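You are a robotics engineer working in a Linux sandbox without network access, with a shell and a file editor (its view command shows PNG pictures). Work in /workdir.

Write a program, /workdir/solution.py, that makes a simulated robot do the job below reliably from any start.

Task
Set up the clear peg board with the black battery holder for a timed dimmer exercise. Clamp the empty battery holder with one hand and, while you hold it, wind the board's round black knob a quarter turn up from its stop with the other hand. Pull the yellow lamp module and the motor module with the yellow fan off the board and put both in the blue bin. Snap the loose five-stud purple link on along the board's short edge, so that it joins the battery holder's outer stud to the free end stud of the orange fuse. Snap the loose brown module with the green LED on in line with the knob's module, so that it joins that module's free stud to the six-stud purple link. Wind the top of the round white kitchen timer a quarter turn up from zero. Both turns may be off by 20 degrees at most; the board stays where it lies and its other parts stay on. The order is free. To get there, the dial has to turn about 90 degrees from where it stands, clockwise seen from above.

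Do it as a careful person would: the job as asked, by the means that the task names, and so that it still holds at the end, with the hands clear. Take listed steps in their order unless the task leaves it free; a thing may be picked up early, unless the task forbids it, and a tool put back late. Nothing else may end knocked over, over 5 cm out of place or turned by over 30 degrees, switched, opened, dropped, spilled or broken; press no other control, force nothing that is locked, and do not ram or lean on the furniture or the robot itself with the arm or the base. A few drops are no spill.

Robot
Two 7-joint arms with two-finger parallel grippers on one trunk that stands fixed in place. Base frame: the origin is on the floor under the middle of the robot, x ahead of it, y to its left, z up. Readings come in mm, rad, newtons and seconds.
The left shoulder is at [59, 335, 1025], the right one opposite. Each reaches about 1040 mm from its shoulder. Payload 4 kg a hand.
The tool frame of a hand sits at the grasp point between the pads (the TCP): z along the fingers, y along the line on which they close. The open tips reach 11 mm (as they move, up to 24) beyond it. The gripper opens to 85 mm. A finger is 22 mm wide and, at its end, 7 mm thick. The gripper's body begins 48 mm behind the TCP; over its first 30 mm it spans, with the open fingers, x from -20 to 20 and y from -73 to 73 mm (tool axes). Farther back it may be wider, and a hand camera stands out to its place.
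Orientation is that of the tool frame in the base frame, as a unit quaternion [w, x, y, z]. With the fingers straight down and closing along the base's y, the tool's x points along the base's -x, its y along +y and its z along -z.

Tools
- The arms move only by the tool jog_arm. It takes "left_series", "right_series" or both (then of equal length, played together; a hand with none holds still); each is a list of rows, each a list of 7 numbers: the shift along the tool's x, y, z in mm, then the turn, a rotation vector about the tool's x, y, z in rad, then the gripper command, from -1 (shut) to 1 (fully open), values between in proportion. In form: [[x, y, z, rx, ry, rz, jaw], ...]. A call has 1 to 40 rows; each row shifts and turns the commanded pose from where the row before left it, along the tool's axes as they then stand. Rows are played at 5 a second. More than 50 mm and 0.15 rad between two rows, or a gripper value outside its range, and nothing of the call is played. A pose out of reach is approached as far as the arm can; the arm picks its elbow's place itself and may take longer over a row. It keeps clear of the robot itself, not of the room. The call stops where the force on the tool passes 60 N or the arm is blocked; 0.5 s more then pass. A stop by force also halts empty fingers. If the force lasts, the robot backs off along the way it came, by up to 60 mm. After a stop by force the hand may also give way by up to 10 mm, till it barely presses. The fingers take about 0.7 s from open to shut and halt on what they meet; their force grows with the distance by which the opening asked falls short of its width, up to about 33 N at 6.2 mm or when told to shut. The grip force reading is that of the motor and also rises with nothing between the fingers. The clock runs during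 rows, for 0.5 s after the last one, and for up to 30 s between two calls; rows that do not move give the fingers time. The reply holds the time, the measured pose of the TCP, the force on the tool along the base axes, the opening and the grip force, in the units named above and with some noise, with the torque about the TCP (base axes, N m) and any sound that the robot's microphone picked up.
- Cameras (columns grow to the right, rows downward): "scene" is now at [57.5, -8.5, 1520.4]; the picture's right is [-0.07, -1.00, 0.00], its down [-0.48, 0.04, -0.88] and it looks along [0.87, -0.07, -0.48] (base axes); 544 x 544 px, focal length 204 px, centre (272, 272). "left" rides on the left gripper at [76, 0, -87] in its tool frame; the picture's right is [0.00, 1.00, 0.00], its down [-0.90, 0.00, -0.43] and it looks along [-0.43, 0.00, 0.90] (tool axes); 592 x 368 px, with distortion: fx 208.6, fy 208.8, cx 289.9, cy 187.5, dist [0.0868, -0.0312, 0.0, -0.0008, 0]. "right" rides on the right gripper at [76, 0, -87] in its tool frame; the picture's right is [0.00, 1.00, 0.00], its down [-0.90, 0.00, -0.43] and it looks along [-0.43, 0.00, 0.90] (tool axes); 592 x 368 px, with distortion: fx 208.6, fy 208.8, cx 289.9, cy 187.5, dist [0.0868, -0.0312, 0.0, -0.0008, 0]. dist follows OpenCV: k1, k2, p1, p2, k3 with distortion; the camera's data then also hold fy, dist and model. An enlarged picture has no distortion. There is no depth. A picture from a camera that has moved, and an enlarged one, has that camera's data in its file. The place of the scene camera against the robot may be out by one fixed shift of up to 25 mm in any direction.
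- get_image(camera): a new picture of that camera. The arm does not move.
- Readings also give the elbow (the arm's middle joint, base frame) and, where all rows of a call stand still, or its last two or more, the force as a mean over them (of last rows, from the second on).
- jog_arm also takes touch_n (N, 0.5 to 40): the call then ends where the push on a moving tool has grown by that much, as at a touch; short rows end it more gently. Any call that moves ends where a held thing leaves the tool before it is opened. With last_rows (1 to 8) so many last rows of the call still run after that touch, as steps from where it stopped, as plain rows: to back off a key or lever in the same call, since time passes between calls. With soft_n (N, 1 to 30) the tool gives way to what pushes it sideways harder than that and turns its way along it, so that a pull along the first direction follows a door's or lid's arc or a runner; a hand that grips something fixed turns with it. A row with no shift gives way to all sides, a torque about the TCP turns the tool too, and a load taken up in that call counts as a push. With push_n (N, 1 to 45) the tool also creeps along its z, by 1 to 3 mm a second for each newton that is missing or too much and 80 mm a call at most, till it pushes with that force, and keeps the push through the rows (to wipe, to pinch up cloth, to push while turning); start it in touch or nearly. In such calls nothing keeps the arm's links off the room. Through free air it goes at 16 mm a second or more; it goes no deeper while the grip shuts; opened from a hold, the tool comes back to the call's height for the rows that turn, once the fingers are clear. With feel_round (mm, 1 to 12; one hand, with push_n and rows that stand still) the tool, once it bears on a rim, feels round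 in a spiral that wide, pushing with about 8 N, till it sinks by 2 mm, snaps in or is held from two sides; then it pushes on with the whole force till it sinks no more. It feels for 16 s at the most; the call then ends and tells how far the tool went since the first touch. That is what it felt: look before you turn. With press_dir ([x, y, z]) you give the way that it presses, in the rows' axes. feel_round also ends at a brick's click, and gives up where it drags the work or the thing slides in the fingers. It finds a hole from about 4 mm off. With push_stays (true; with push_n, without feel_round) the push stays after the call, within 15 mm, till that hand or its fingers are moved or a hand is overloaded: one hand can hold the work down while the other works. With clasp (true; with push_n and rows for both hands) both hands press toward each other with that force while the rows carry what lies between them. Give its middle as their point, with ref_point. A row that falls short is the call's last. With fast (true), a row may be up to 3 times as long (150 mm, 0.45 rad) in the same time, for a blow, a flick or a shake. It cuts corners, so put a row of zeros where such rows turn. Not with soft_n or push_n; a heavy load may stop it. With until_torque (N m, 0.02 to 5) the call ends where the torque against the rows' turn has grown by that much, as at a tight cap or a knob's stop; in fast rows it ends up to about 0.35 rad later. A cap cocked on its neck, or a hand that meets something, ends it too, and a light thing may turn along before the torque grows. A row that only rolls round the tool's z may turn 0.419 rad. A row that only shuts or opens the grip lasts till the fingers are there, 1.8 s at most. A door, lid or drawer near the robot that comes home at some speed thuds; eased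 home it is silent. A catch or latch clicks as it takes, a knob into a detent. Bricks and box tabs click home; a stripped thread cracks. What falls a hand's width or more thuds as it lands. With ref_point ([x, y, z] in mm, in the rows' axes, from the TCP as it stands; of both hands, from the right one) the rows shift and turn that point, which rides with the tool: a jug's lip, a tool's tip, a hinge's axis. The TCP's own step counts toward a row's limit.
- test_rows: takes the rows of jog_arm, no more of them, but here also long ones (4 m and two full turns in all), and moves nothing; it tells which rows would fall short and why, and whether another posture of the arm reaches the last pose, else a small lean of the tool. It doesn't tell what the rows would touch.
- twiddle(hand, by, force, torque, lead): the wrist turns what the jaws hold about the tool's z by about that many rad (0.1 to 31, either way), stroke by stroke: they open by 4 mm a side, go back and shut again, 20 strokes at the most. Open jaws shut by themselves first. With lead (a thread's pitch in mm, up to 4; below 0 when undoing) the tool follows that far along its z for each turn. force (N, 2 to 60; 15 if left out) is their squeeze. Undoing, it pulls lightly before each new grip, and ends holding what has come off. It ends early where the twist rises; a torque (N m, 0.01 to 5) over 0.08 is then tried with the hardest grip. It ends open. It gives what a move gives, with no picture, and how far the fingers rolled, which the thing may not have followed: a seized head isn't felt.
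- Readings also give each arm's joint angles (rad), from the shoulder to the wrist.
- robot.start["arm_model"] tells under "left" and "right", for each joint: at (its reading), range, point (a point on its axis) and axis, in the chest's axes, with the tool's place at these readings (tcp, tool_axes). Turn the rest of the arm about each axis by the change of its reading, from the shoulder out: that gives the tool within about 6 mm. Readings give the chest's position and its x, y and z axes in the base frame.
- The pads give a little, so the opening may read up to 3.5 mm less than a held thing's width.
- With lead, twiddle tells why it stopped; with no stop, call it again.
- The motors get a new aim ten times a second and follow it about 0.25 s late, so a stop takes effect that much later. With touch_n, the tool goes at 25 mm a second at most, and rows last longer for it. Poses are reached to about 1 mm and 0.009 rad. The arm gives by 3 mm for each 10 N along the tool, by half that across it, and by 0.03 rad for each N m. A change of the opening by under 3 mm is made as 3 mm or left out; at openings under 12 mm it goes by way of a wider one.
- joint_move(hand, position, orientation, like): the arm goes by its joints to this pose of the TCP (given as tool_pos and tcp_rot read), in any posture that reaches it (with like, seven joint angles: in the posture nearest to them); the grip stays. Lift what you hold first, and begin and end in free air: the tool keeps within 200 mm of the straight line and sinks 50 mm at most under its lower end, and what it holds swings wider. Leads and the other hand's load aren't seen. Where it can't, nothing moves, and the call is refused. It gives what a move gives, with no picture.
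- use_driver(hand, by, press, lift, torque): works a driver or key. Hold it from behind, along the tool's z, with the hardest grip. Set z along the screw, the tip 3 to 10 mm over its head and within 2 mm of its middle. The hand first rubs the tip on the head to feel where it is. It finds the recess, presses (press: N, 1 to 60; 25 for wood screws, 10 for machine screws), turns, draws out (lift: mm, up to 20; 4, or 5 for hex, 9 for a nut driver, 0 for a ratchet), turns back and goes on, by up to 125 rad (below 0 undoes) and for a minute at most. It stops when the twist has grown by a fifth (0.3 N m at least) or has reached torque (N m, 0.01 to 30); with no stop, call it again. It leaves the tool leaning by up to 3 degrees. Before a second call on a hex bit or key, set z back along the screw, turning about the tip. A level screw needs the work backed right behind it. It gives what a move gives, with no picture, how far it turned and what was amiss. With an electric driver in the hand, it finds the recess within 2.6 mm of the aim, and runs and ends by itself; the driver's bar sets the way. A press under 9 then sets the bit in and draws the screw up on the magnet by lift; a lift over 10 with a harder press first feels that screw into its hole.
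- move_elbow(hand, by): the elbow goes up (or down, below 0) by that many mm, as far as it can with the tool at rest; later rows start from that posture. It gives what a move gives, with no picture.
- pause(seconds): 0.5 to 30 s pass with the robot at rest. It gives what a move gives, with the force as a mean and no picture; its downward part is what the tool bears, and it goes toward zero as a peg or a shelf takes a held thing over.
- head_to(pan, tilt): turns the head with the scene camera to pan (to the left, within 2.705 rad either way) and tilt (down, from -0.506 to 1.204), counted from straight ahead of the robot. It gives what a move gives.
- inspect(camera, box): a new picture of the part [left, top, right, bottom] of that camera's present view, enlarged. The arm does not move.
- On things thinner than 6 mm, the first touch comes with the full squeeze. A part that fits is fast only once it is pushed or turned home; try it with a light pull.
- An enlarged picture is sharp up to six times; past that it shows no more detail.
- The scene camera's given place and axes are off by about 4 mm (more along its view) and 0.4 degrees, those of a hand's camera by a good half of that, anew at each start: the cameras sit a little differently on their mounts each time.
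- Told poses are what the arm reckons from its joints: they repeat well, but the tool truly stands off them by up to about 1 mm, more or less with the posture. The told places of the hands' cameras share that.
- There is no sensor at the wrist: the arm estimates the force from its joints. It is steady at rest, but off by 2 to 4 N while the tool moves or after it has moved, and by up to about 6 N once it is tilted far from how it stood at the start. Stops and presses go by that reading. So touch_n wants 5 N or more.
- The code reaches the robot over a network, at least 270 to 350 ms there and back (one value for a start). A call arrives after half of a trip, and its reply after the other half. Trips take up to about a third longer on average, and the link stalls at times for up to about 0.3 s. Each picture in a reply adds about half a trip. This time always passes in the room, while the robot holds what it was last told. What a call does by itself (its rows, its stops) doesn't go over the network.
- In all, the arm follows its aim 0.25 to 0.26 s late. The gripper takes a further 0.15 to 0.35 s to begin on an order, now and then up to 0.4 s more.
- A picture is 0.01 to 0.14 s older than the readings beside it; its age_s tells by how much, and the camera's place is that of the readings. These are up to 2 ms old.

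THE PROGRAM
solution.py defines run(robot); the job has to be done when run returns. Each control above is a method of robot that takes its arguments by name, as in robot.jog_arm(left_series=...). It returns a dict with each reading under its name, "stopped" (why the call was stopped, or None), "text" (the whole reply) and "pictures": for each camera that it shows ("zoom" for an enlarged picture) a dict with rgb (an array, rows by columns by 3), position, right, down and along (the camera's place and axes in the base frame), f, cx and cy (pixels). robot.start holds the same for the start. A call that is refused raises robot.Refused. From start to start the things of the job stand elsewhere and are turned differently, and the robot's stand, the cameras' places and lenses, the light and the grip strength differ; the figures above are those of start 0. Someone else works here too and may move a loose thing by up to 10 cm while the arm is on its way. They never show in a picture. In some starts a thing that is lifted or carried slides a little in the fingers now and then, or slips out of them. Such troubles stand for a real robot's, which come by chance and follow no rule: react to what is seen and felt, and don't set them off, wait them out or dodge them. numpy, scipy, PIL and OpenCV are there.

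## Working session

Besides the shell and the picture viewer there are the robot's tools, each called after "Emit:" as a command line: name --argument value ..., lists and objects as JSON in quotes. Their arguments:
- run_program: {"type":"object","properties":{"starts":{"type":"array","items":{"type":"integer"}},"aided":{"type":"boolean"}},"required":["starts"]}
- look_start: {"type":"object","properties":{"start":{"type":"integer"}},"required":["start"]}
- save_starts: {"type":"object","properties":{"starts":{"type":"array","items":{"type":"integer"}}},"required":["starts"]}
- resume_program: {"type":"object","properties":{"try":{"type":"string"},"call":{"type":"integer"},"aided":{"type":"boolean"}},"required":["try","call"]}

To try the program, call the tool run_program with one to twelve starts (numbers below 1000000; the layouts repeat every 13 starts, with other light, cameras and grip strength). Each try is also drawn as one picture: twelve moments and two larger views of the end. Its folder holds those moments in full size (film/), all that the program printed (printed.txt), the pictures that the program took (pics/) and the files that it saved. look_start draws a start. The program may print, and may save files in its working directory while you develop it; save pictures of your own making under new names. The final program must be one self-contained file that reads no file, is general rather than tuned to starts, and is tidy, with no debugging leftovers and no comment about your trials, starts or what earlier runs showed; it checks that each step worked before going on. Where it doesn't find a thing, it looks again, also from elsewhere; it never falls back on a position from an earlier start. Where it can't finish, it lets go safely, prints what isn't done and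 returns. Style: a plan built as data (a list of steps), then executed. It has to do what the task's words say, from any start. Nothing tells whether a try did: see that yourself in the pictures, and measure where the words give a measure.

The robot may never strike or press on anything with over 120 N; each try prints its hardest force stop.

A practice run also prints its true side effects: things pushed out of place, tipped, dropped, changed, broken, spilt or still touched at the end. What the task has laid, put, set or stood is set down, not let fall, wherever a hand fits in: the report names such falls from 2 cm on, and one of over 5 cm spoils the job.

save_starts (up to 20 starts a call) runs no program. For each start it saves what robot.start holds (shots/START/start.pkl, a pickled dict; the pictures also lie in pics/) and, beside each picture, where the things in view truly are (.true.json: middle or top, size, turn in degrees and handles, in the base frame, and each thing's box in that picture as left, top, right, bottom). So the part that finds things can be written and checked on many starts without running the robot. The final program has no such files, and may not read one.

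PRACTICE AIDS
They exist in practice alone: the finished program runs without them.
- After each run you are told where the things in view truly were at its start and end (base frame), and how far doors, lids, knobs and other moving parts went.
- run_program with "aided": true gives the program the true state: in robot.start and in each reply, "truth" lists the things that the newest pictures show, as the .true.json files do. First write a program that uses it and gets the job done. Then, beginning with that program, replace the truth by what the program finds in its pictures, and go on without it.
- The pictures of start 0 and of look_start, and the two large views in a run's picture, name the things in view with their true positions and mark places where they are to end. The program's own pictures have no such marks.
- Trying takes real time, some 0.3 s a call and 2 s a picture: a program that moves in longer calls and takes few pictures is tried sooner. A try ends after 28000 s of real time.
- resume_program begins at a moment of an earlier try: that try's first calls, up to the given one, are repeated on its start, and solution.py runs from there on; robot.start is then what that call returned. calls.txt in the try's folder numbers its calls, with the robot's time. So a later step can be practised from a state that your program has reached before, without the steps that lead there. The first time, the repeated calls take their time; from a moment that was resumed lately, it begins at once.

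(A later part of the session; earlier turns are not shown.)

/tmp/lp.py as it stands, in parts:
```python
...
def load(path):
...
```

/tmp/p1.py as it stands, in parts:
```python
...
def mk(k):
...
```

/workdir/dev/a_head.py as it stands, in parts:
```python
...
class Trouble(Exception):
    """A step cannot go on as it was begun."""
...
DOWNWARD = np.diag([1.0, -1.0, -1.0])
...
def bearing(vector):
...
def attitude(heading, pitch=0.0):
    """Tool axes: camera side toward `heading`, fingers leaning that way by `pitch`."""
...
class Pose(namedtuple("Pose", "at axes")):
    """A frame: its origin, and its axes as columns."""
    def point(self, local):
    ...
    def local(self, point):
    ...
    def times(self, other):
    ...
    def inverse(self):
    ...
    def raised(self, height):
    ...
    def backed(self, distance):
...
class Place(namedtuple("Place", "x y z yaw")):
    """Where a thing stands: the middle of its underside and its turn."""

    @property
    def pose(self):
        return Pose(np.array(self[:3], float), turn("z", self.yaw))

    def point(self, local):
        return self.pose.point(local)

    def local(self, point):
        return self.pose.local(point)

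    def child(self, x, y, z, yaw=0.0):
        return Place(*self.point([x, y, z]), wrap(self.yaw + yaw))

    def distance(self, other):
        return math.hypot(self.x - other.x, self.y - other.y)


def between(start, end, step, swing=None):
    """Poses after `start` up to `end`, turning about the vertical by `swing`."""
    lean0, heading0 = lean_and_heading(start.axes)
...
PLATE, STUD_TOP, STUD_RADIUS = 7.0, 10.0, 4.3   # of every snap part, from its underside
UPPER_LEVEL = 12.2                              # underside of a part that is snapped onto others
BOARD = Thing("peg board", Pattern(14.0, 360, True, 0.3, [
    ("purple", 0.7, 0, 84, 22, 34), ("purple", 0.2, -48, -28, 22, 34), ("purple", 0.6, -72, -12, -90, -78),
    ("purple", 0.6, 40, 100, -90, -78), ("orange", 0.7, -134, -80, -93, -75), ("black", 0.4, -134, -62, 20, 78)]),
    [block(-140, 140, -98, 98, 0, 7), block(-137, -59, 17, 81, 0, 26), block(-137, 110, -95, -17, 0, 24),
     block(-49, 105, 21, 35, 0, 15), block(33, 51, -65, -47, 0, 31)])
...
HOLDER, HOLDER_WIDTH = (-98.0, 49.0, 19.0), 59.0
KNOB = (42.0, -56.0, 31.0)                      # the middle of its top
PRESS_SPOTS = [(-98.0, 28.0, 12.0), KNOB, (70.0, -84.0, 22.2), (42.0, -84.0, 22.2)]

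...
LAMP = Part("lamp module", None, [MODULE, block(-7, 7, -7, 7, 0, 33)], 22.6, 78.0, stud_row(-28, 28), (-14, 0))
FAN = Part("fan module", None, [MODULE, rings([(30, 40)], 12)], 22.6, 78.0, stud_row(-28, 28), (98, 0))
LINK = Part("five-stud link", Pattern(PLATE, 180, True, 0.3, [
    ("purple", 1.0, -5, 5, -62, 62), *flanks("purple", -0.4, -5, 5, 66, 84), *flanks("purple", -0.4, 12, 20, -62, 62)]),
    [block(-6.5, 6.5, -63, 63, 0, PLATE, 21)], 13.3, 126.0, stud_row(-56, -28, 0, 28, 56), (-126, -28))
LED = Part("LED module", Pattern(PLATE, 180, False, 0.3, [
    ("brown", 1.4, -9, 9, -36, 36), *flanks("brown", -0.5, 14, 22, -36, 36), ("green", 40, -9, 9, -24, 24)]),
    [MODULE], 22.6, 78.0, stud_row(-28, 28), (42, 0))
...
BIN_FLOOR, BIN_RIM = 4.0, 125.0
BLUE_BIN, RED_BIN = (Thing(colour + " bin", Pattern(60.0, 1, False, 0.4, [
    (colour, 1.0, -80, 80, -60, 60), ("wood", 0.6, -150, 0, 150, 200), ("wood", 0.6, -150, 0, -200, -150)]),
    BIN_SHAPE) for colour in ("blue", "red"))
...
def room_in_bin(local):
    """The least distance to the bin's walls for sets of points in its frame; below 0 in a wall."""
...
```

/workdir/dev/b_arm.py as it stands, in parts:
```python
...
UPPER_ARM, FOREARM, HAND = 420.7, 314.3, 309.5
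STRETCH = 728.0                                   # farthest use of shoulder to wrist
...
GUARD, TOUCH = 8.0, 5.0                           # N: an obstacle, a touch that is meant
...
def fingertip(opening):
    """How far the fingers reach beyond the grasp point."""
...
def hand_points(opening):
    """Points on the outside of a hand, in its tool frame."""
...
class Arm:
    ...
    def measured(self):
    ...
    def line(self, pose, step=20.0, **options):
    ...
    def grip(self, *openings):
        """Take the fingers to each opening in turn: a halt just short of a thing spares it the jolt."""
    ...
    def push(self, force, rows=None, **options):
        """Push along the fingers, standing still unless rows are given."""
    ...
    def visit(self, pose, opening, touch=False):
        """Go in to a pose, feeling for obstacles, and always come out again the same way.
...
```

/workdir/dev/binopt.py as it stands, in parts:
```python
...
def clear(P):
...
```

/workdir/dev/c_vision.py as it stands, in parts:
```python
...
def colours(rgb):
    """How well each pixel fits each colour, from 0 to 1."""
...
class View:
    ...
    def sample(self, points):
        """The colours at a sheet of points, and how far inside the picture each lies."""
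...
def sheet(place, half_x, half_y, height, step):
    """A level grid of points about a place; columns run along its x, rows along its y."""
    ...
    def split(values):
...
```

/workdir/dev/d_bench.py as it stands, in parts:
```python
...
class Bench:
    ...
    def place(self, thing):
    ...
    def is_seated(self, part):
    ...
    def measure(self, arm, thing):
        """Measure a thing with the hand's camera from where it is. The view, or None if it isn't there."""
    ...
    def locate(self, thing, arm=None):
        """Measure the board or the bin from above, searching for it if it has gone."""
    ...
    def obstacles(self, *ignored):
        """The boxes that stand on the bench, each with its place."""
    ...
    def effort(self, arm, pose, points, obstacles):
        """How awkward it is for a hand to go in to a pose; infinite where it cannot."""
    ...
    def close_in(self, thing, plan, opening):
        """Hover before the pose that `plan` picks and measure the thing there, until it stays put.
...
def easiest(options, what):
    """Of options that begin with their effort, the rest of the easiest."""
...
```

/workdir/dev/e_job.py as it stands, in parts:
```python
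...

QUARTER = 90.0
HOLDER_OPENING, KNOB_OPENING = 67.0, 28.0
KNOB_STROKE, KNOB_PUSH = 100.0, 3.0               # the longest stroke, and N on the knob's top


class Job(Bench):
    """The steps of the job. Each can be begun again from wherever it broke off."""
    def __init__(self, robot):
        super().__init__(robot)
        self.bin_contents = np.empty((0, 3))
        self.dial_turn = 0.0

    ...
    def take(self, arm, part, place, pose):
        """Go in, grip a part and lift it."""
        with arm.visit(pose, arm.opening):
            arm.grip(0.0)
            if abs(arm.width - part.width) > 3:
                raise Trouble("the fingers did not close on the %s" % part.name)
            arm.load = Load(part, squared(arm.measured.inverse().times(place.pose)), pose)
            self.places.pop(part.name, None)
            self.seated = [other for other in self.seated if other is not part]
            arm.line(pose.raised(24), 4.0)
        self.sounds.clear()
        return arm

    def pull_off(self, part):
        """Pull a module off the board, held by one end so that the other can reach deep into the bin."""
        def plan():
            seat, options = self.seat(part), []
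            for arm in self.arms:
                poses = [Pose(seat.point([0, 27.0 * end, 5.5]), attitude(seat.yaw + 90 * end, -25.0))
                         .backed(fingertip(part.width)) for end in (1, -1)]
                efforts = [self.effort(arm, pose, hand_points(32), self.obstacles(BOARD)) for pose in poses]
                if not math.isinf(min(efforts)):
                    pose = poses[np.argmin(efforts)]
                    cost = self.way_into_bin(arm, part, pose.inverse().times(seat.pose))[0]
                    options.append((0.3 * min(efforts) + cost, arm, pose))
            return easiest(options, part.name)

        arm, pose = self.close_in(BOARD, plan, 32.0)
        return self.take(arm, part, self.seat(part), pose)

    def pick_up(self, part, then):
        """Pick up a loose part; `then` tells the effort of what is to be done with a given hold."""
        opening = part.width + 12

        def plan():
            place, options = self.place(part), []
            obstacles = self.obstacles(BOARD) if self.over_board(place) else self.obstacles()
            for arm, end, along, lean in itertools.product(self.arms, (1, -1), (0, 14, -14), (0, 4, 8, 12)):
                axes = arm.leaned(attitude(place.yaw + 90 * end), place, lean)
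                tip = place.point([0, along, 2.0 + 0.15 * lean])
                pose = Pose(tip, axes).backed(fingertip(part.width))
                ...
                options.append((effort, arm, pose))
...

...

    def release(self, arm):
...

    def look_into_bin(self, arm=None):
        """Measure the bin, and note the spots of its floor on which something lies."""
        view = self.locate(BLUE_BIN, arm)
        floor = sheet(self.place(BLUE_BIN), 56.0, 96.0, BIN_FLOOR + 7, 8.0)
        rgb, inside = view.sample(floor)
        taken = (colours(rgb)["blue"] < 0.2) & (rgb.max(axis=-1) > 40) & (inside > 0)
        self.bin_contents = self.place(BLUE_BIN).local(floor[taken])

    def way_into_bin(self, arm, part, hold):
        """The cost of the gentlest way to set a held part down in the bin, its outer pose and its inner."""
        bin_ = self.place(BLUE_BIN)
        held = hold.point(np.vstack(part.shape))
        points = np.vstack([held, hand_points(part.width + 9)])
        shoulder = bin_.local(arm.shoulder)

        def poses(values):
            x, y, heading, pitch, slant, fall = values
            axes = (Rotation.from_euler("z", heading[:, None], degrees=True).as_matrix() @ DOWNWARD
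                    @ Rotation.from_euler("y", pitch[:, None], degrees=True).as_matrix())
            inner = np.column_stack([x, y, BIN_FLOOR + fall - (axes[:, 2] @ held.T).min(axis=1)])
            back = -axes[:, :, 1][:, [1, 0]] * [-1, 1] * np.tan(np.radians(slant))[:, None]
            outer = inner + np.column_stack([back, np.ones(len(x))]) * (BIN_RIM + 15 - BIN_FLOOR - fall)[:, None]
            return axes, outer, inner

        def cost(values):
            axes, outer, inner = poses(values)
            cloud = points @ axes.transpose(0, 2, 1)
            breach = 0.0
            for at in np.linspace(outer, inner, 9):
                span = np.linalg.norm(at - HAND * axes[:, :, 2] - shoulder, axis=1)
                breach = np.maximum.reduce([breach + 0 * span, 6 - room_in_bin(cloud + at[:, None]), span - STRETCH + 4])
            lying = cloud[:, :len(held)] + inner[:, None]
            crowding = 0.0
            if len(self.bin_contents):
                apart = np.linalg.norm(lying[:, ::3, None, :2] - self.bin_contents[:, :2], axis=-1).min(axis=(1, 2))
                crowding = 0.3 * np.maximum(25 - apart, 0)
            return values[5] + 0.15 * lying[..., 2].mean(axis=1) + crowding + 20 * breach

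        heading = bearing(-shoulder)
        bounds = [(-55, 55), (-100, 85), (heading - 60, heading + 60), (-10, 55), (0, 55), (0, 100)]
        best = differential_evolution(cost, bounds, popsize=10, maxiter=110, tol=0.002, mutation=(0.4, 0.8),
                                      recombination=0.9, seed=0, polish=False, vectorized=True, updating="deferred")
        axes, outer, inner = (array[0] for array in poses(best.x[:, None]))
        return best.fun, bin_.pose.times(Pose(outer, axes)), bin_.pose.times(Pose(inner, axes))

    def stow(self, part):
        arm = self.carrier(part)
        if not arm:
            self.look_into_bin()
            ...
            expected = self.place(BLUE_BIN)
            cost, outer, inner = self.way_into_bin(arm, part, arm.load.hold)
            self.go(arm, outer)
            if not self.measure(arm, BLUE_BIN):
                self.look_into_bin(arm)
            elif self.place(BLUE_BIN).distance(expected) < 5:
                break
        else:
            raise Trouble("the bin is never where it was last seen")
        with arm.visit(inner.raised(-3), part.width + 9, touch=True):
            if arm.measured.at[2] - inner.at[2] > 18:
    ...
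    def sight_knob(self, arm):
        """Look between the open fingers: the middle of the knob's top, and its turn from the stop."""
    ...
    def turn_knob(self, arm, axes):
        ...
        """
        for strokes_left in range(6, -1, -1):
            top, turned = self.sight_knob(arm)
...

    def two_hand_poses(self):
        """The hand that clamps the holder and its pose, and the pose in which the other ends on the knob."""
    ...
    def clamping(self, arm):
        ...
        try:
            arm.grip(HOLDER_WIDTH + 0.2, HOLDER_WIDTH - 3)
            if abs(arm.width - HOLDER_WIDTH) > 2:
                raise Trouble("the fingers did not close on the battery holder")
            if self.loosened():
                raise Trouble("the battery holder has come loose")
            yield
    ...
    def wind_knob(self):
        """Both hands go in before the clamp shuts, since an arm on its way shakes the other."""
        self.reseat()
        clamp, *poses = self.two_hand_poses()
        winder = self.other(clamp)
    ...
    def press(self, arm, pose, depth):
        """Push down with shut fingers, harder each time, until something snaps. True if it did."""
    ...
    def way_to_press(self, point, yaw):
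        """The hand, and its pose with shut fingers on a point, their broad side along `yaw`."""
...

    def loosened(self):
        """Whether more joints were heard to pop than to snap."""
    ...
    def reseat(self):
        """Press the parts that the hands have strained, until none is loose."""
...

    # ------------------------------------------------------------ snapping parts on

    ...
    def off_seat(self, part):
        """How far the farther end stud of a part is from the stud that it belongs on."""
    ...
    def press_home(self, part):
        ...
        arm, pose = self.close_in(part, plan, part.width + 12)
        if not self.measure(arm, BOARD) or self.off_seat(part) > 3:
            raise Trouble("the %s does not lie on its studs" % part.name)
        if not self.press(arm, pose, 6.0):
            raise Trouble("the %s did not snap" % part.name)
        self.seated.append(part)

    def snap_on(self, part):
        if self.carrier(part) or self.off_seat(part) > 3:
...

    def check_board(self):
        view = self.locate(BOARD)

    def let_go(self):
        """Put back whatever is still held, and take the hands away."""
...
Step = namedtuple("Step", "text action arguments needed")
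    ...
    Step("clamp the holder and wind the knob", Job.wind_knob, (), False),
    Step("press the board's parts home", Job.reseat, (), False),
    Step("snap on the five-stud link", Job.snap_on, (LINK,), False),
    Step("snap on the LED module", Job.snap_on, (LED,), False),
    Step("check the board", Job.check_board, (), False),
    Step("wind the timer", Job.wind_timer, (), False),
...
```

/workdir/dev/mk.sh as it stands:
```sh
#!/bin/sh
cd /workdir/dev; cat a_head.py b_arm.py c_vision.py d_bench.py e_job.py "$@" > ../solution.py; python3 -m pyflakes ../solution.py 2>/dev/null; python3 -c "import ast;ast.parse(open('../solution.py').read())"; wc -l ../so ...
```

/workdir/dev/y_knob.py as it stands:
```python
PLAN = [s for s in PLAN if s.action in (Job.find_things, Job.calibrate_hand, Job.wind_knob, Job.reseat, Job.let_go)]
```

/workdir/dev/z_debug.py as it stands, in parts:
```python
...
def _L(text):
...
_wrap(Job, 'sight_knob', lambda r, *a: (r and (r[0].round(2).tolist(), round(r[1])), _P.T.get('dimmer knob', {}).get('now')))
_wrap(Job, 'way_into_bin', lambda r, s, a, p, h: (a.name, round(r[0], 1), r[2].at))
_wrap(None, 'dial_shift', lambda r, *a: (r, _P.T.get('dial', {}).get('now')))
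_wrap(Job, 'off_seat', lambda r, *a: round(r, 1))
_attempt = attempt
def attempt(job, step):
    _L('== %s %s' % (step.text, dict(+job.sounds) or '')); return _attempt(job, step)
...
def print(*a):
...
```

View /tmp/k.png

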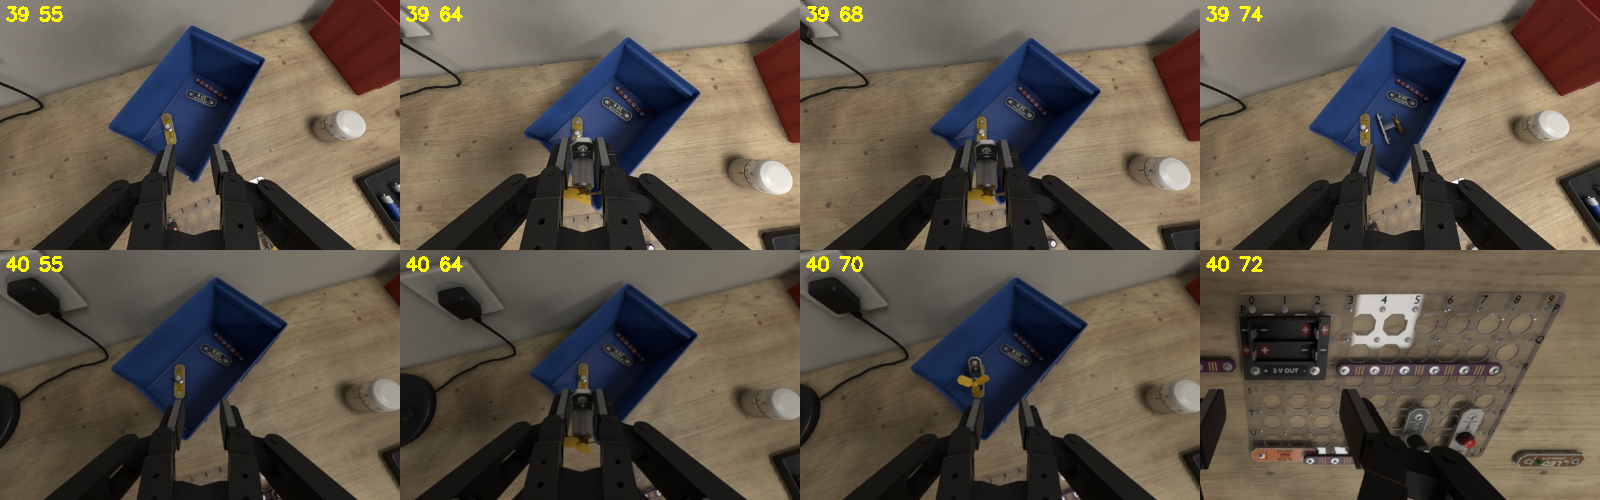

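```bash
cd /workdir/dev; cat > /tmp/ed.py <<'E'
def sub(path, old, new):
    s=open(path).read(); assert s.count(old)==1, (path, old[:50], s.count(old)); open(path,'w').write(s.replace(old,new))
def between(path, a, b, new):
    s=open(path).read(); i=s.index(a); j=s.index(b,i); open(path,'w').write(s[:i]+new+s[j:])
E
python3 - <<'E'
exec(open('/tmp/ed.py').read())
between('e_job.py','    def pull_off','    def pick_up','''    def pull_off(self, part):
        """Pull a module off the board, held by one end so that the other can reach deep into the bin."""
        def plan():
            seat, options = self.seat(part), []
            for arm, lean in itertools.product(self.arms, GRIP_LEANS[part.name]):
                height = 1.5 + 0.16 * abs(lean)
                poses = [Pose(seat.point([0, 27.0 * end, height]), attitude(seat.yaw + 90 * end, lean))
                         .backed(fingertip(part.width)) for end in (1, -1)]
                efforts = [self.effort(arm, pose, hand_points(32), self.obstacles(BOARD)) for pose in poses]
                if not math.isinf(min(efforts)):
                    pose = poses[np.argmin(efforts)]
                    cost = self.way_into_bin(arm, part, pose.inverse().times(seat.pose))[0]
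                    options.append((0.15 * min(efforts) + cost, arm, pose))
            return easiest(options, part.name)

        arm, pose = self.close_in(BOARD, plan, 32.0)
        return self.take(arm, part, self.seat(part), pose)

''')
between('e_job.py','    def look_into_bin','    def way_into_bin','''    def look_into_bin(self, arm=None):
        """Measure the bin, and note the spots of its floor on which something lies; the yellow things are tall."""
        view = self.locate(BLUE_BIN, arm)
        floor = sheet(self.place(BLUE_BIN), 56.0, 96.0, BIN_FLOOR + 7, 8.0)
        rgb, inside = view.sample(floor)
        fits = colours(rgb)
        taken = (fits["blue"] < 0.2) & (rgb.max(axis=-1) > 40) & (inside > 0)
        spots = self.place(BLUE_BIN).local(floor[taken])[:, :2]
        self.bin_contents = np.column_stack([spots, 0.02 + 0.1 * fits["yellow"][taken]]).tolist()

''')
between('e_job.py','        def cost(values):','    def stow','''        def cost(values):
            axes, outer, inner = poses(values)
            cloud = points @ axes.transpose(0, 2, 1)
            breach = np.zeros(len(axes))
            for at in np.linspace(outer, inner, 9):
                span = np.linalg.norm(at - HAND * axes[:, :, 2] - shoulder, axis=1)
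                breach = np.maximum.reduce([breach, 6 - room_in_bin(cloud + at[:, None]), span - STRETCH + 4])
            lying = cloud[:, :len(held)] + inner[:, None]
            apart = np.linalg.norm(lying[:, :, None, :2] - spots[:, :2], axis=-1) + 0.12 * lying[:, :, None, 2]
            crowding = np.maximum(16 - apart.min(axis=1), 0) @ spots[:, 2]
            drop = (axes @ hold.point([0, 0, 12]) + inner)[:, 2] - BIN_FLOOR - 12
            return 0.5 * (drop + values[5]) + 3 * np.maximum(drop - 38, 0) + crowding + 20 * breach

        heading = bearing(-shoulder)
        bounds = [(-55, 55), (-100, 85), (heading - 60, heading + 60), (-10, 55), (0, 55), (0, 60)]
        best = min((differential_evolution(cost, bounds, popsize=10, maxiter=90, tol=0.002, mutation=(0.4, 0.8),
                                           recombination=0.9, seed=seed, polish=False, vectorized=True,
                                           updating="deferred") for seed in range(SEEDS)), key=lambda result: result.fun)
        axes, outer, inner = (array[0] for array in poses(best.x[:, None]))
        return best.fun, bin_.pose.times(Pose(outer, axes)), bin_.pose.times(Pose(inner, axes))

''')
sub('e_job.py','''        shoulder = bin_.local(arm.shoulder)
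''','''        shoulder = bin_.local(arm.shoulder)
        spots = np.reshape(self.bin_contents + self.bin_spots_used, (-1, 3))
''')
sub('e_job.py','''        self.bin_contents = np.empty((0, 3))
''','''        self.bin_contents, self.bin_spots_used = [], []     # x and y in the bin, and a weight
''')
between('e_job.py','        with arm.visit(inner.raised(-3)','        self.look_into_bin(arm)\n\n    # ----','''        held = self.place(BLUE_BIN).local(inner.times(arm.load.hold).point(np.vstack(part.shape)))
        self.bin_spots_used.append([*held[np.argsort(held[:, 2])[:2], :2].mean(axis=0), 1.0])
        with arm.visit(Pose(inner.at + 0.12 * (outer.at - inner.at), inner.axes), part.width + 9):
            arm.line(inner.raised(-3), 3.0, touch_n=TOUCH)
            self.release(arm)
''')
sub('e_job.py','QUARTER = 90.0\n','''QUARTER = 90.0
SEEDS = 2
GRIP_LEANS = {LAMP.name: (-36, -22, 0, 20), FAN.name: (-38, -25)}     # the fan's blades bar the others
''')
sub('e_job.py','''        if not self.measure(arm, BOARD) or self.off_seat(part) > 3:''','''        self.measure(arm, BOARD)
        if self.off_seat(part) > 3:''')
between('e_job.py','        for strokes_left in','    def two_hand_poses','''        push, stroke, turned = KNOB_PUSH, 0.0, 0.0
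        for strokes_left in range(6, -1, -1):
            before = turned
            top, turned = self.sight_knob(arm)
            if abs(QUARTER - turned) < 10:
                return
            if self.loosened() or not strokes_left:
                break
            if stroke:
                push += 1.6 * float(np.clip(1 - (turned - before) / stroke, 0.0, 1.0))
            stroke = float(np.clip(1.12 * (QUARTER - turned), -KNOB_STROKE, KNOB_STROKE))
            start = Pose(top, axes).turned(max(stroke, 0.0)).backed(fingertip(0))
            arm.grip(0.0)
            arm.line(start.raised(4))
            if not arm.line(start.raised(-4), 1.0, touch_n=TOUCH):
                raise Trouble("the knob was not felt where it was seen")
            count = math.ceil(abs(stroke) / 7.5)
            arm.push(push)
            arm.push(push, [[0.0, 0.0, 0.0, 0.0, 0.0, math.radians(stroke) / count, -1.0]] * count)
            arm.line(arm.pose.raised(10), 3.0)
            arm.pose = arm.measured
        raise Trouble("the knob stands at %.0f degrees" % turned)

''')
E
cat > /tmp/p2.py <<'E'
exec(open('/tmp/p1.py').read().split("if __name__")[0])
for k in range(13):
    j=mk(k); o=[]; j.bin_contents=[[x,y,0.02] for x in range(-36,37,8) for y in (42,50,58,87)]; t=time.time()
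    for part in (LAMP,FAN):
      res=[]
      for lean in GRIP_LEANS[part.name]:
        for arm in j.arms:
            seat=j.seat(part)
            p=Pose(seat.point([0,27.,1.5+0.16*abs(lean)]),attitude(seat.yaw+90,lean)).backed(23.5); h=p.inverse().times(seat.pose)
            ef=min(j.effort(arm,Pose(seat.point([0,27.*e,5.5]),attitude(seat.yaw+90*e,lean)).backed(23.5),hand_points(32),j.obstacles(BOARD)) for e in (1,-1))
            if math.isinf(ef): continue
            c,a,b=j.way_into_bin(arm,part,h); m=b.times(h)
            res.append((c+0.15*ef,c,lean,m.point([0,0,12])[2]-904-12, m.point(np.vstack(part.shape))[:,2].min()-904, math.degrees(math.acos(-b.axes[2,2])), arm.name[0], m))
      r=min(res,key=lambda r:r[0]); o.append('c%3.0f lean%3d drop%3.0f fall%3.0f p%2.0f %s'%r[1:7])
      pts=j.place(BLUE_BIN).local(r[7].point(np.vstack(part.shape))); f=pts[np.argsort(pts[:,2])[:2],:2].mean(0); j.bin_spots_used.append([*f,1.0]); o.append(str(f))
      d=j.place(BLUE_BIN).local(r[7].at)[:2]-f; d/=np.linalg.norm(d)
      j.bin_contents+=[[*(f+d*a+np.array([-d[1],d[0]])*b),0.12] for a in range(0,78,8) for b in (-8,0,8)]
    print('%2d'%k,' | '.join(o),'%.0fs'%(time.time()-t),flush=True)
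E
cd /workdir; python3 /tmp/p2.py
```

```text
 0 c 14 lean-22 drop 27 fall  0 p34 l | [ -9.5 -73.6] | c 24 lean-25 drop 34 fall  5 p44 l | [-24.2  -8.8] 10s
 1 c 13 lean-22 drop 27 fall  0 p33 l | [ -5.4 -74.7] | c 19 lean-25 drop 32 fall  4 p43 l | [-22.1  -0.6] 10s
 2 c 11 lean  0 drop 17 fall  0 p28 r | [-9.8 43.5] | c 15 lean-25 drop 28 fall  0 p39 r | [ 17.  -42.4] 11s
 3 c 13 lean-22 drop 25 fall  0 p28 r | [  1.2 -67.2] | c 17 lean-38 drop 29 fall  0 p35 r | [ 6.6 22.1] 14s
 4 c 14 lean-36 drop 27 fall  0 p52 l | [ -7.7 -58.9] | c 21 lean-38 drop 32 fall  3 p42 l | [-34.4 -54.4] 10s
 5 c  5 lean 20 drop  4 fall  2 p23 l | [-18.8  43.4] | c 14 lean-25 drop 28 fall  0 p34 l | [ 11.2 -47.3] 11s
 6 c 17 lean-22 drop 31 fall  3 p40 l | [-14.8 -76.5] | c 31 lean-25 drop 33 fall  4 p43 l | [-23.3 -55.5] 12s
 7 c  0 lean 20 drop  0 fall  0 p20 r | [19.9  8.7] | c 12 lean-25 drop 25 fall  0 p23 r | [  1.7 -49.7] 14s
 8 c 13 lean-36 drop 27 fall  0 p55 r | [-16.1 -73. ] | c 15 lean-38 drop 28 fall  0 p42 l | [ 35.4 -26.9] 10s
 9 c 14 lean-22 drop 27 fall  0 p36 r | [14.3 15.2] | c 14 lean-38 drop 28 fall  0 p42 r | [ 33.3 -80.3] 12s
10 c  0 lean 20 drop  0 fall  0 p20 l | [-21.5 -16. ] | c 12 lean-25 drop 25 fall  0 p22 l | [  3.1 -71.2] 13s
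11 c  0 lean 20 drop  0 fall  0 p20 l | [-22.7   0.1] | c 11 lean-25 drop 23 fall  0 p16 l | [-13.1 -62.6] 13s
12 c 14 lean-36 drop 27 fall  0 p52 r | [  5.2 -56.5] | c 20 lean-38 drop 29 fall  0 p38 l | [ 29.7 -48.4] 13s
```

```bash
cd /workdir/dev; python3 - <<'E'
exec(open('/tmp/ed.py').read())
between('e_job.py','    def way_into_bin','    def stow','''    def way_into_bin(self, arm, part, hold):
        """The cost of the gentlest way to set a held part down in the bin, its outer pose and its inner."""
        bin_ = self.place(BLUE_BIN)
        held = hold.point(np.vstack(part.shape))
        points = np.vstack([held, hand_points(part.width + 9)])
        shoulder = bin_.local(arm.shoulder)
        spots = np.reshape(self.bin_contents + self.bin_spots_used, (-1, 3))

        def poses(x, y, heading, pitch, slant, fall):
            axes = (Rotation.from_euler("z", heading[:, None], degrees=True).as_matrix() @ DOWNWARD
                    @ Rotation.from_euler("y", pitch[:, None], degrees=True).as_matrix())
            inner = np.column_stack([x, y, BIN_FLOOR + fall - (axes[:, 2] @ held.T).min(axis=1)])
            back = -axes[:, :, 1][:, [1, 0]] * [-1, 1] * np.tan(np.radians(slant))[:, None]
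            outer = inner + np.column_stack([back, np.ones(len(x))]) * (BIN_RIM + 15 - BIN_FLOOR - fall)[:, None]
            return axes, outer, inner

        def breach(axes, outer, inner):
            cloud, worst = points @ axes.transpose(0, 2, 1), np.zeros(len(axes))
            for at in np.linspace(outer, inner, 9):
                span = np.linalg.norm(at - HAND * axes[:, :, 2] - shoulder, axis=1)
                worst = np.maximum.reduce([worst, 6 - room_in_bin(cloud + at[:, None]), span - STRETCH + 4])
            return worst

        def cost(values):
            axes, outer, inner = poses(*values)
            lying = (held @ axes.transpose(0, 2, 1) + inner[:, None])[:, :, None]
            apart = np.linalg.norm(lying[..., :2] - spots[:, :2], axis=-1) + 0.12 * lying[..., 2]
            crowding = np.maximum(16 - apart.min(axis=1), 0) @ spots[:, 2]
            sink = (axes @ hold.point([0, 0, 12]) + inner)[:, 2] - 12 - BIN_FLOOR
            return 0.5 * (sink + values[-1]) + 3 * np.maximum(sink - 38, 0) + crowding + 20 * breach(axes, outer, inner)

        ahead = bearing(-shoulder)
        bounds = [(-55, 55), (-100, 85), (ahead - 60, ahead + 60), (-10, 55), (0, 55), (0, 60)]
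        best = min((differential_evolution(cost, bounds, popsize=10, maxiter=90, tol=0.002, mutation=(0.4, 0.8),
                                           recombination=0.9, seed=seed, polish=False, vectorized=True,
                                           updating="deferred") for seed in (0, 1)), key=lambda result: result.fun)
        way = poses(*best.x[:, None])
        axes, outer, inner = (array[0] for array in way)
        return (best.fun if breach(*way)[0] < 4 else math.inf,
                bin_.pose.times(Pose(outer, axes)), bin_.pose.times(Pose(inner, axes)))

''')
sub('e_job.py','SEEDS = 2\n','')
sub('e_job.py','''            cost, outer, inner = self.way_into_bin(arm, part, arm.load.hold)
''','''            outer, inner = easiest([self.way_into_bin(arm, part, arm.load.hold)], "floor of the bin")
''')
sub('e_job.py','''            self.seated = [other for other in self.seated if other is not part]
            arm.line(pose.raised(24), 4.0)
        self.sounds.clear()
''','''            if self.is_seated(part):
                self.seated = [other for other in self.seated if other is not part]
                self.sounds["pop"] -= 1
            arm.line(pose.raised(24), 4.0)
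''')
between('e_job.py','    def loosened','    # ------------------------------------------------------------ snapping','''    @property
    def loose(self):
        """How many more parts were heard to pop off than to snap on, apart from those that were meant to."""
        return self.sounds["pop"] - self.sounds["snap"]

    def press_loose_parts(self):
        """Press the parts that the hands may have strained, one by one, until none is loose."""
        added = [(*part.seat, UPPER_LEVEL + PLATE + 2) for part in (LINK, LED) if self.is_seated(part)]
        for spot in added + PRESS_SPOTS:
            if self.loose > 0:
                self.press(*self.close_in(BOARD, lambda: self.way_to_press(
                    self.place(BOARD).point(spot), self.place(BOARD).yaw), 0.0), 6.0)

    def secure_parts(self):
        self.press_loose_parts()
        if self.loose > 0:
            raise Trouble("a part was heard to come loose and does not snap back")

''')
sub('e_job.py','''        try:
            arm.grip(HOLDER_WIDTH + 0.2, HOLDER_WIDTH - 3)''','''        loose = self.loose
        try:
            arm.grip(HOLDER_WIDTH + 0.2, HOLDER_WIDTH - 3)''')
sub('e_job.py','''            if self.loosened():
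                raise Trouble("the battery''','''            if self.loose > loose:
                raise Trouble("the battery''')
sub('e_job.py','push, stroke, turned = KNOB_PUSH, 0.0, 0.0','loose, push, stroke, turned = self.loose, KNOB_PUSH, 0.0, 0.0')
sub('e_job.py','if self.loosened() or not strokes_left','if self.loose > loose or not strokes_left')
sub('e_job.py','        self.reseat()\n        clamp','        self.press_loose_parts()\n        clamp')
sub('e_job.py','''        self.seated.append(part)
''','''        self.seated.append(part)
        self.sounds["snap"] -= 1
''')
sub('e_job.py','''    def check_board(self):
        view = self.locate(BOARD)

''','')
sub('e_job.py','''Step("press the board's parts home", Job.reseat, (), False)''','''Step("see that the board's own parts are fast", Job.secure_parts, (), False)''')
sub('e_job.py','''Step("check the board", Job.check_board, (), False)''','''Step("see that all parts are fast", Job.secure_parts, (), False)''')
sub('a_head.py','''PRESS_SPOTS = [(-98.0, 28.0, 12.0), KNOB, (70.0, -84.0, 22.2), (42.0, -84.0, 22.2)]''','''PRESS_SPOTS = [(-98.0, 28.0, 12.0), KNOB, (70.0, -84.0, 22.2), (42.0, -84.0, 22.2),
               (14.0, 28.0, 15.0), (-14.0, -28.0, 15.0), (98.0, -28.0, 15.0)]''')
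sub('y_knob.py','Job.reseat','Job.secure_parts')
sub('z_debug.py',"(a.name, round(r[0], 1), r[2].at))","(a.name, round(float(r[0]), 1), r[2].at))")
sub('z_debug.py',"_attempt = attempt\n","""_rel = Job.release
def _r(self, arm):
    _L('RELEASE %s %s' % (arm.load.part.name, np.array(arm.measured.times(arm.load.hold).at)) + ('' if arm.load.part in (LAMP, FAN) else ' err %s' % (arm.measured.times(arm.load.hold).at - self.seat(arm.load.part).pose.at))) if arm.load.part.name in (LINK.name, LED.name) else None; _rel(self, arm)
Job.release = _r
_attempt = attempt
""")
sub('z_debug.py',"('' if arm.load.part in (LAMP, FAN) else ' err %s' % (arm.measured.times(arm.load.hold).at - self.seat(arm.load.part).pose.at))","' err %s' % (arm.measured.times(arm.load.hold).at - self.seat(arm.load.part).pose.at)")
E
./mk.sh z_debug.py
```

```text
1498 ../solution.py
```

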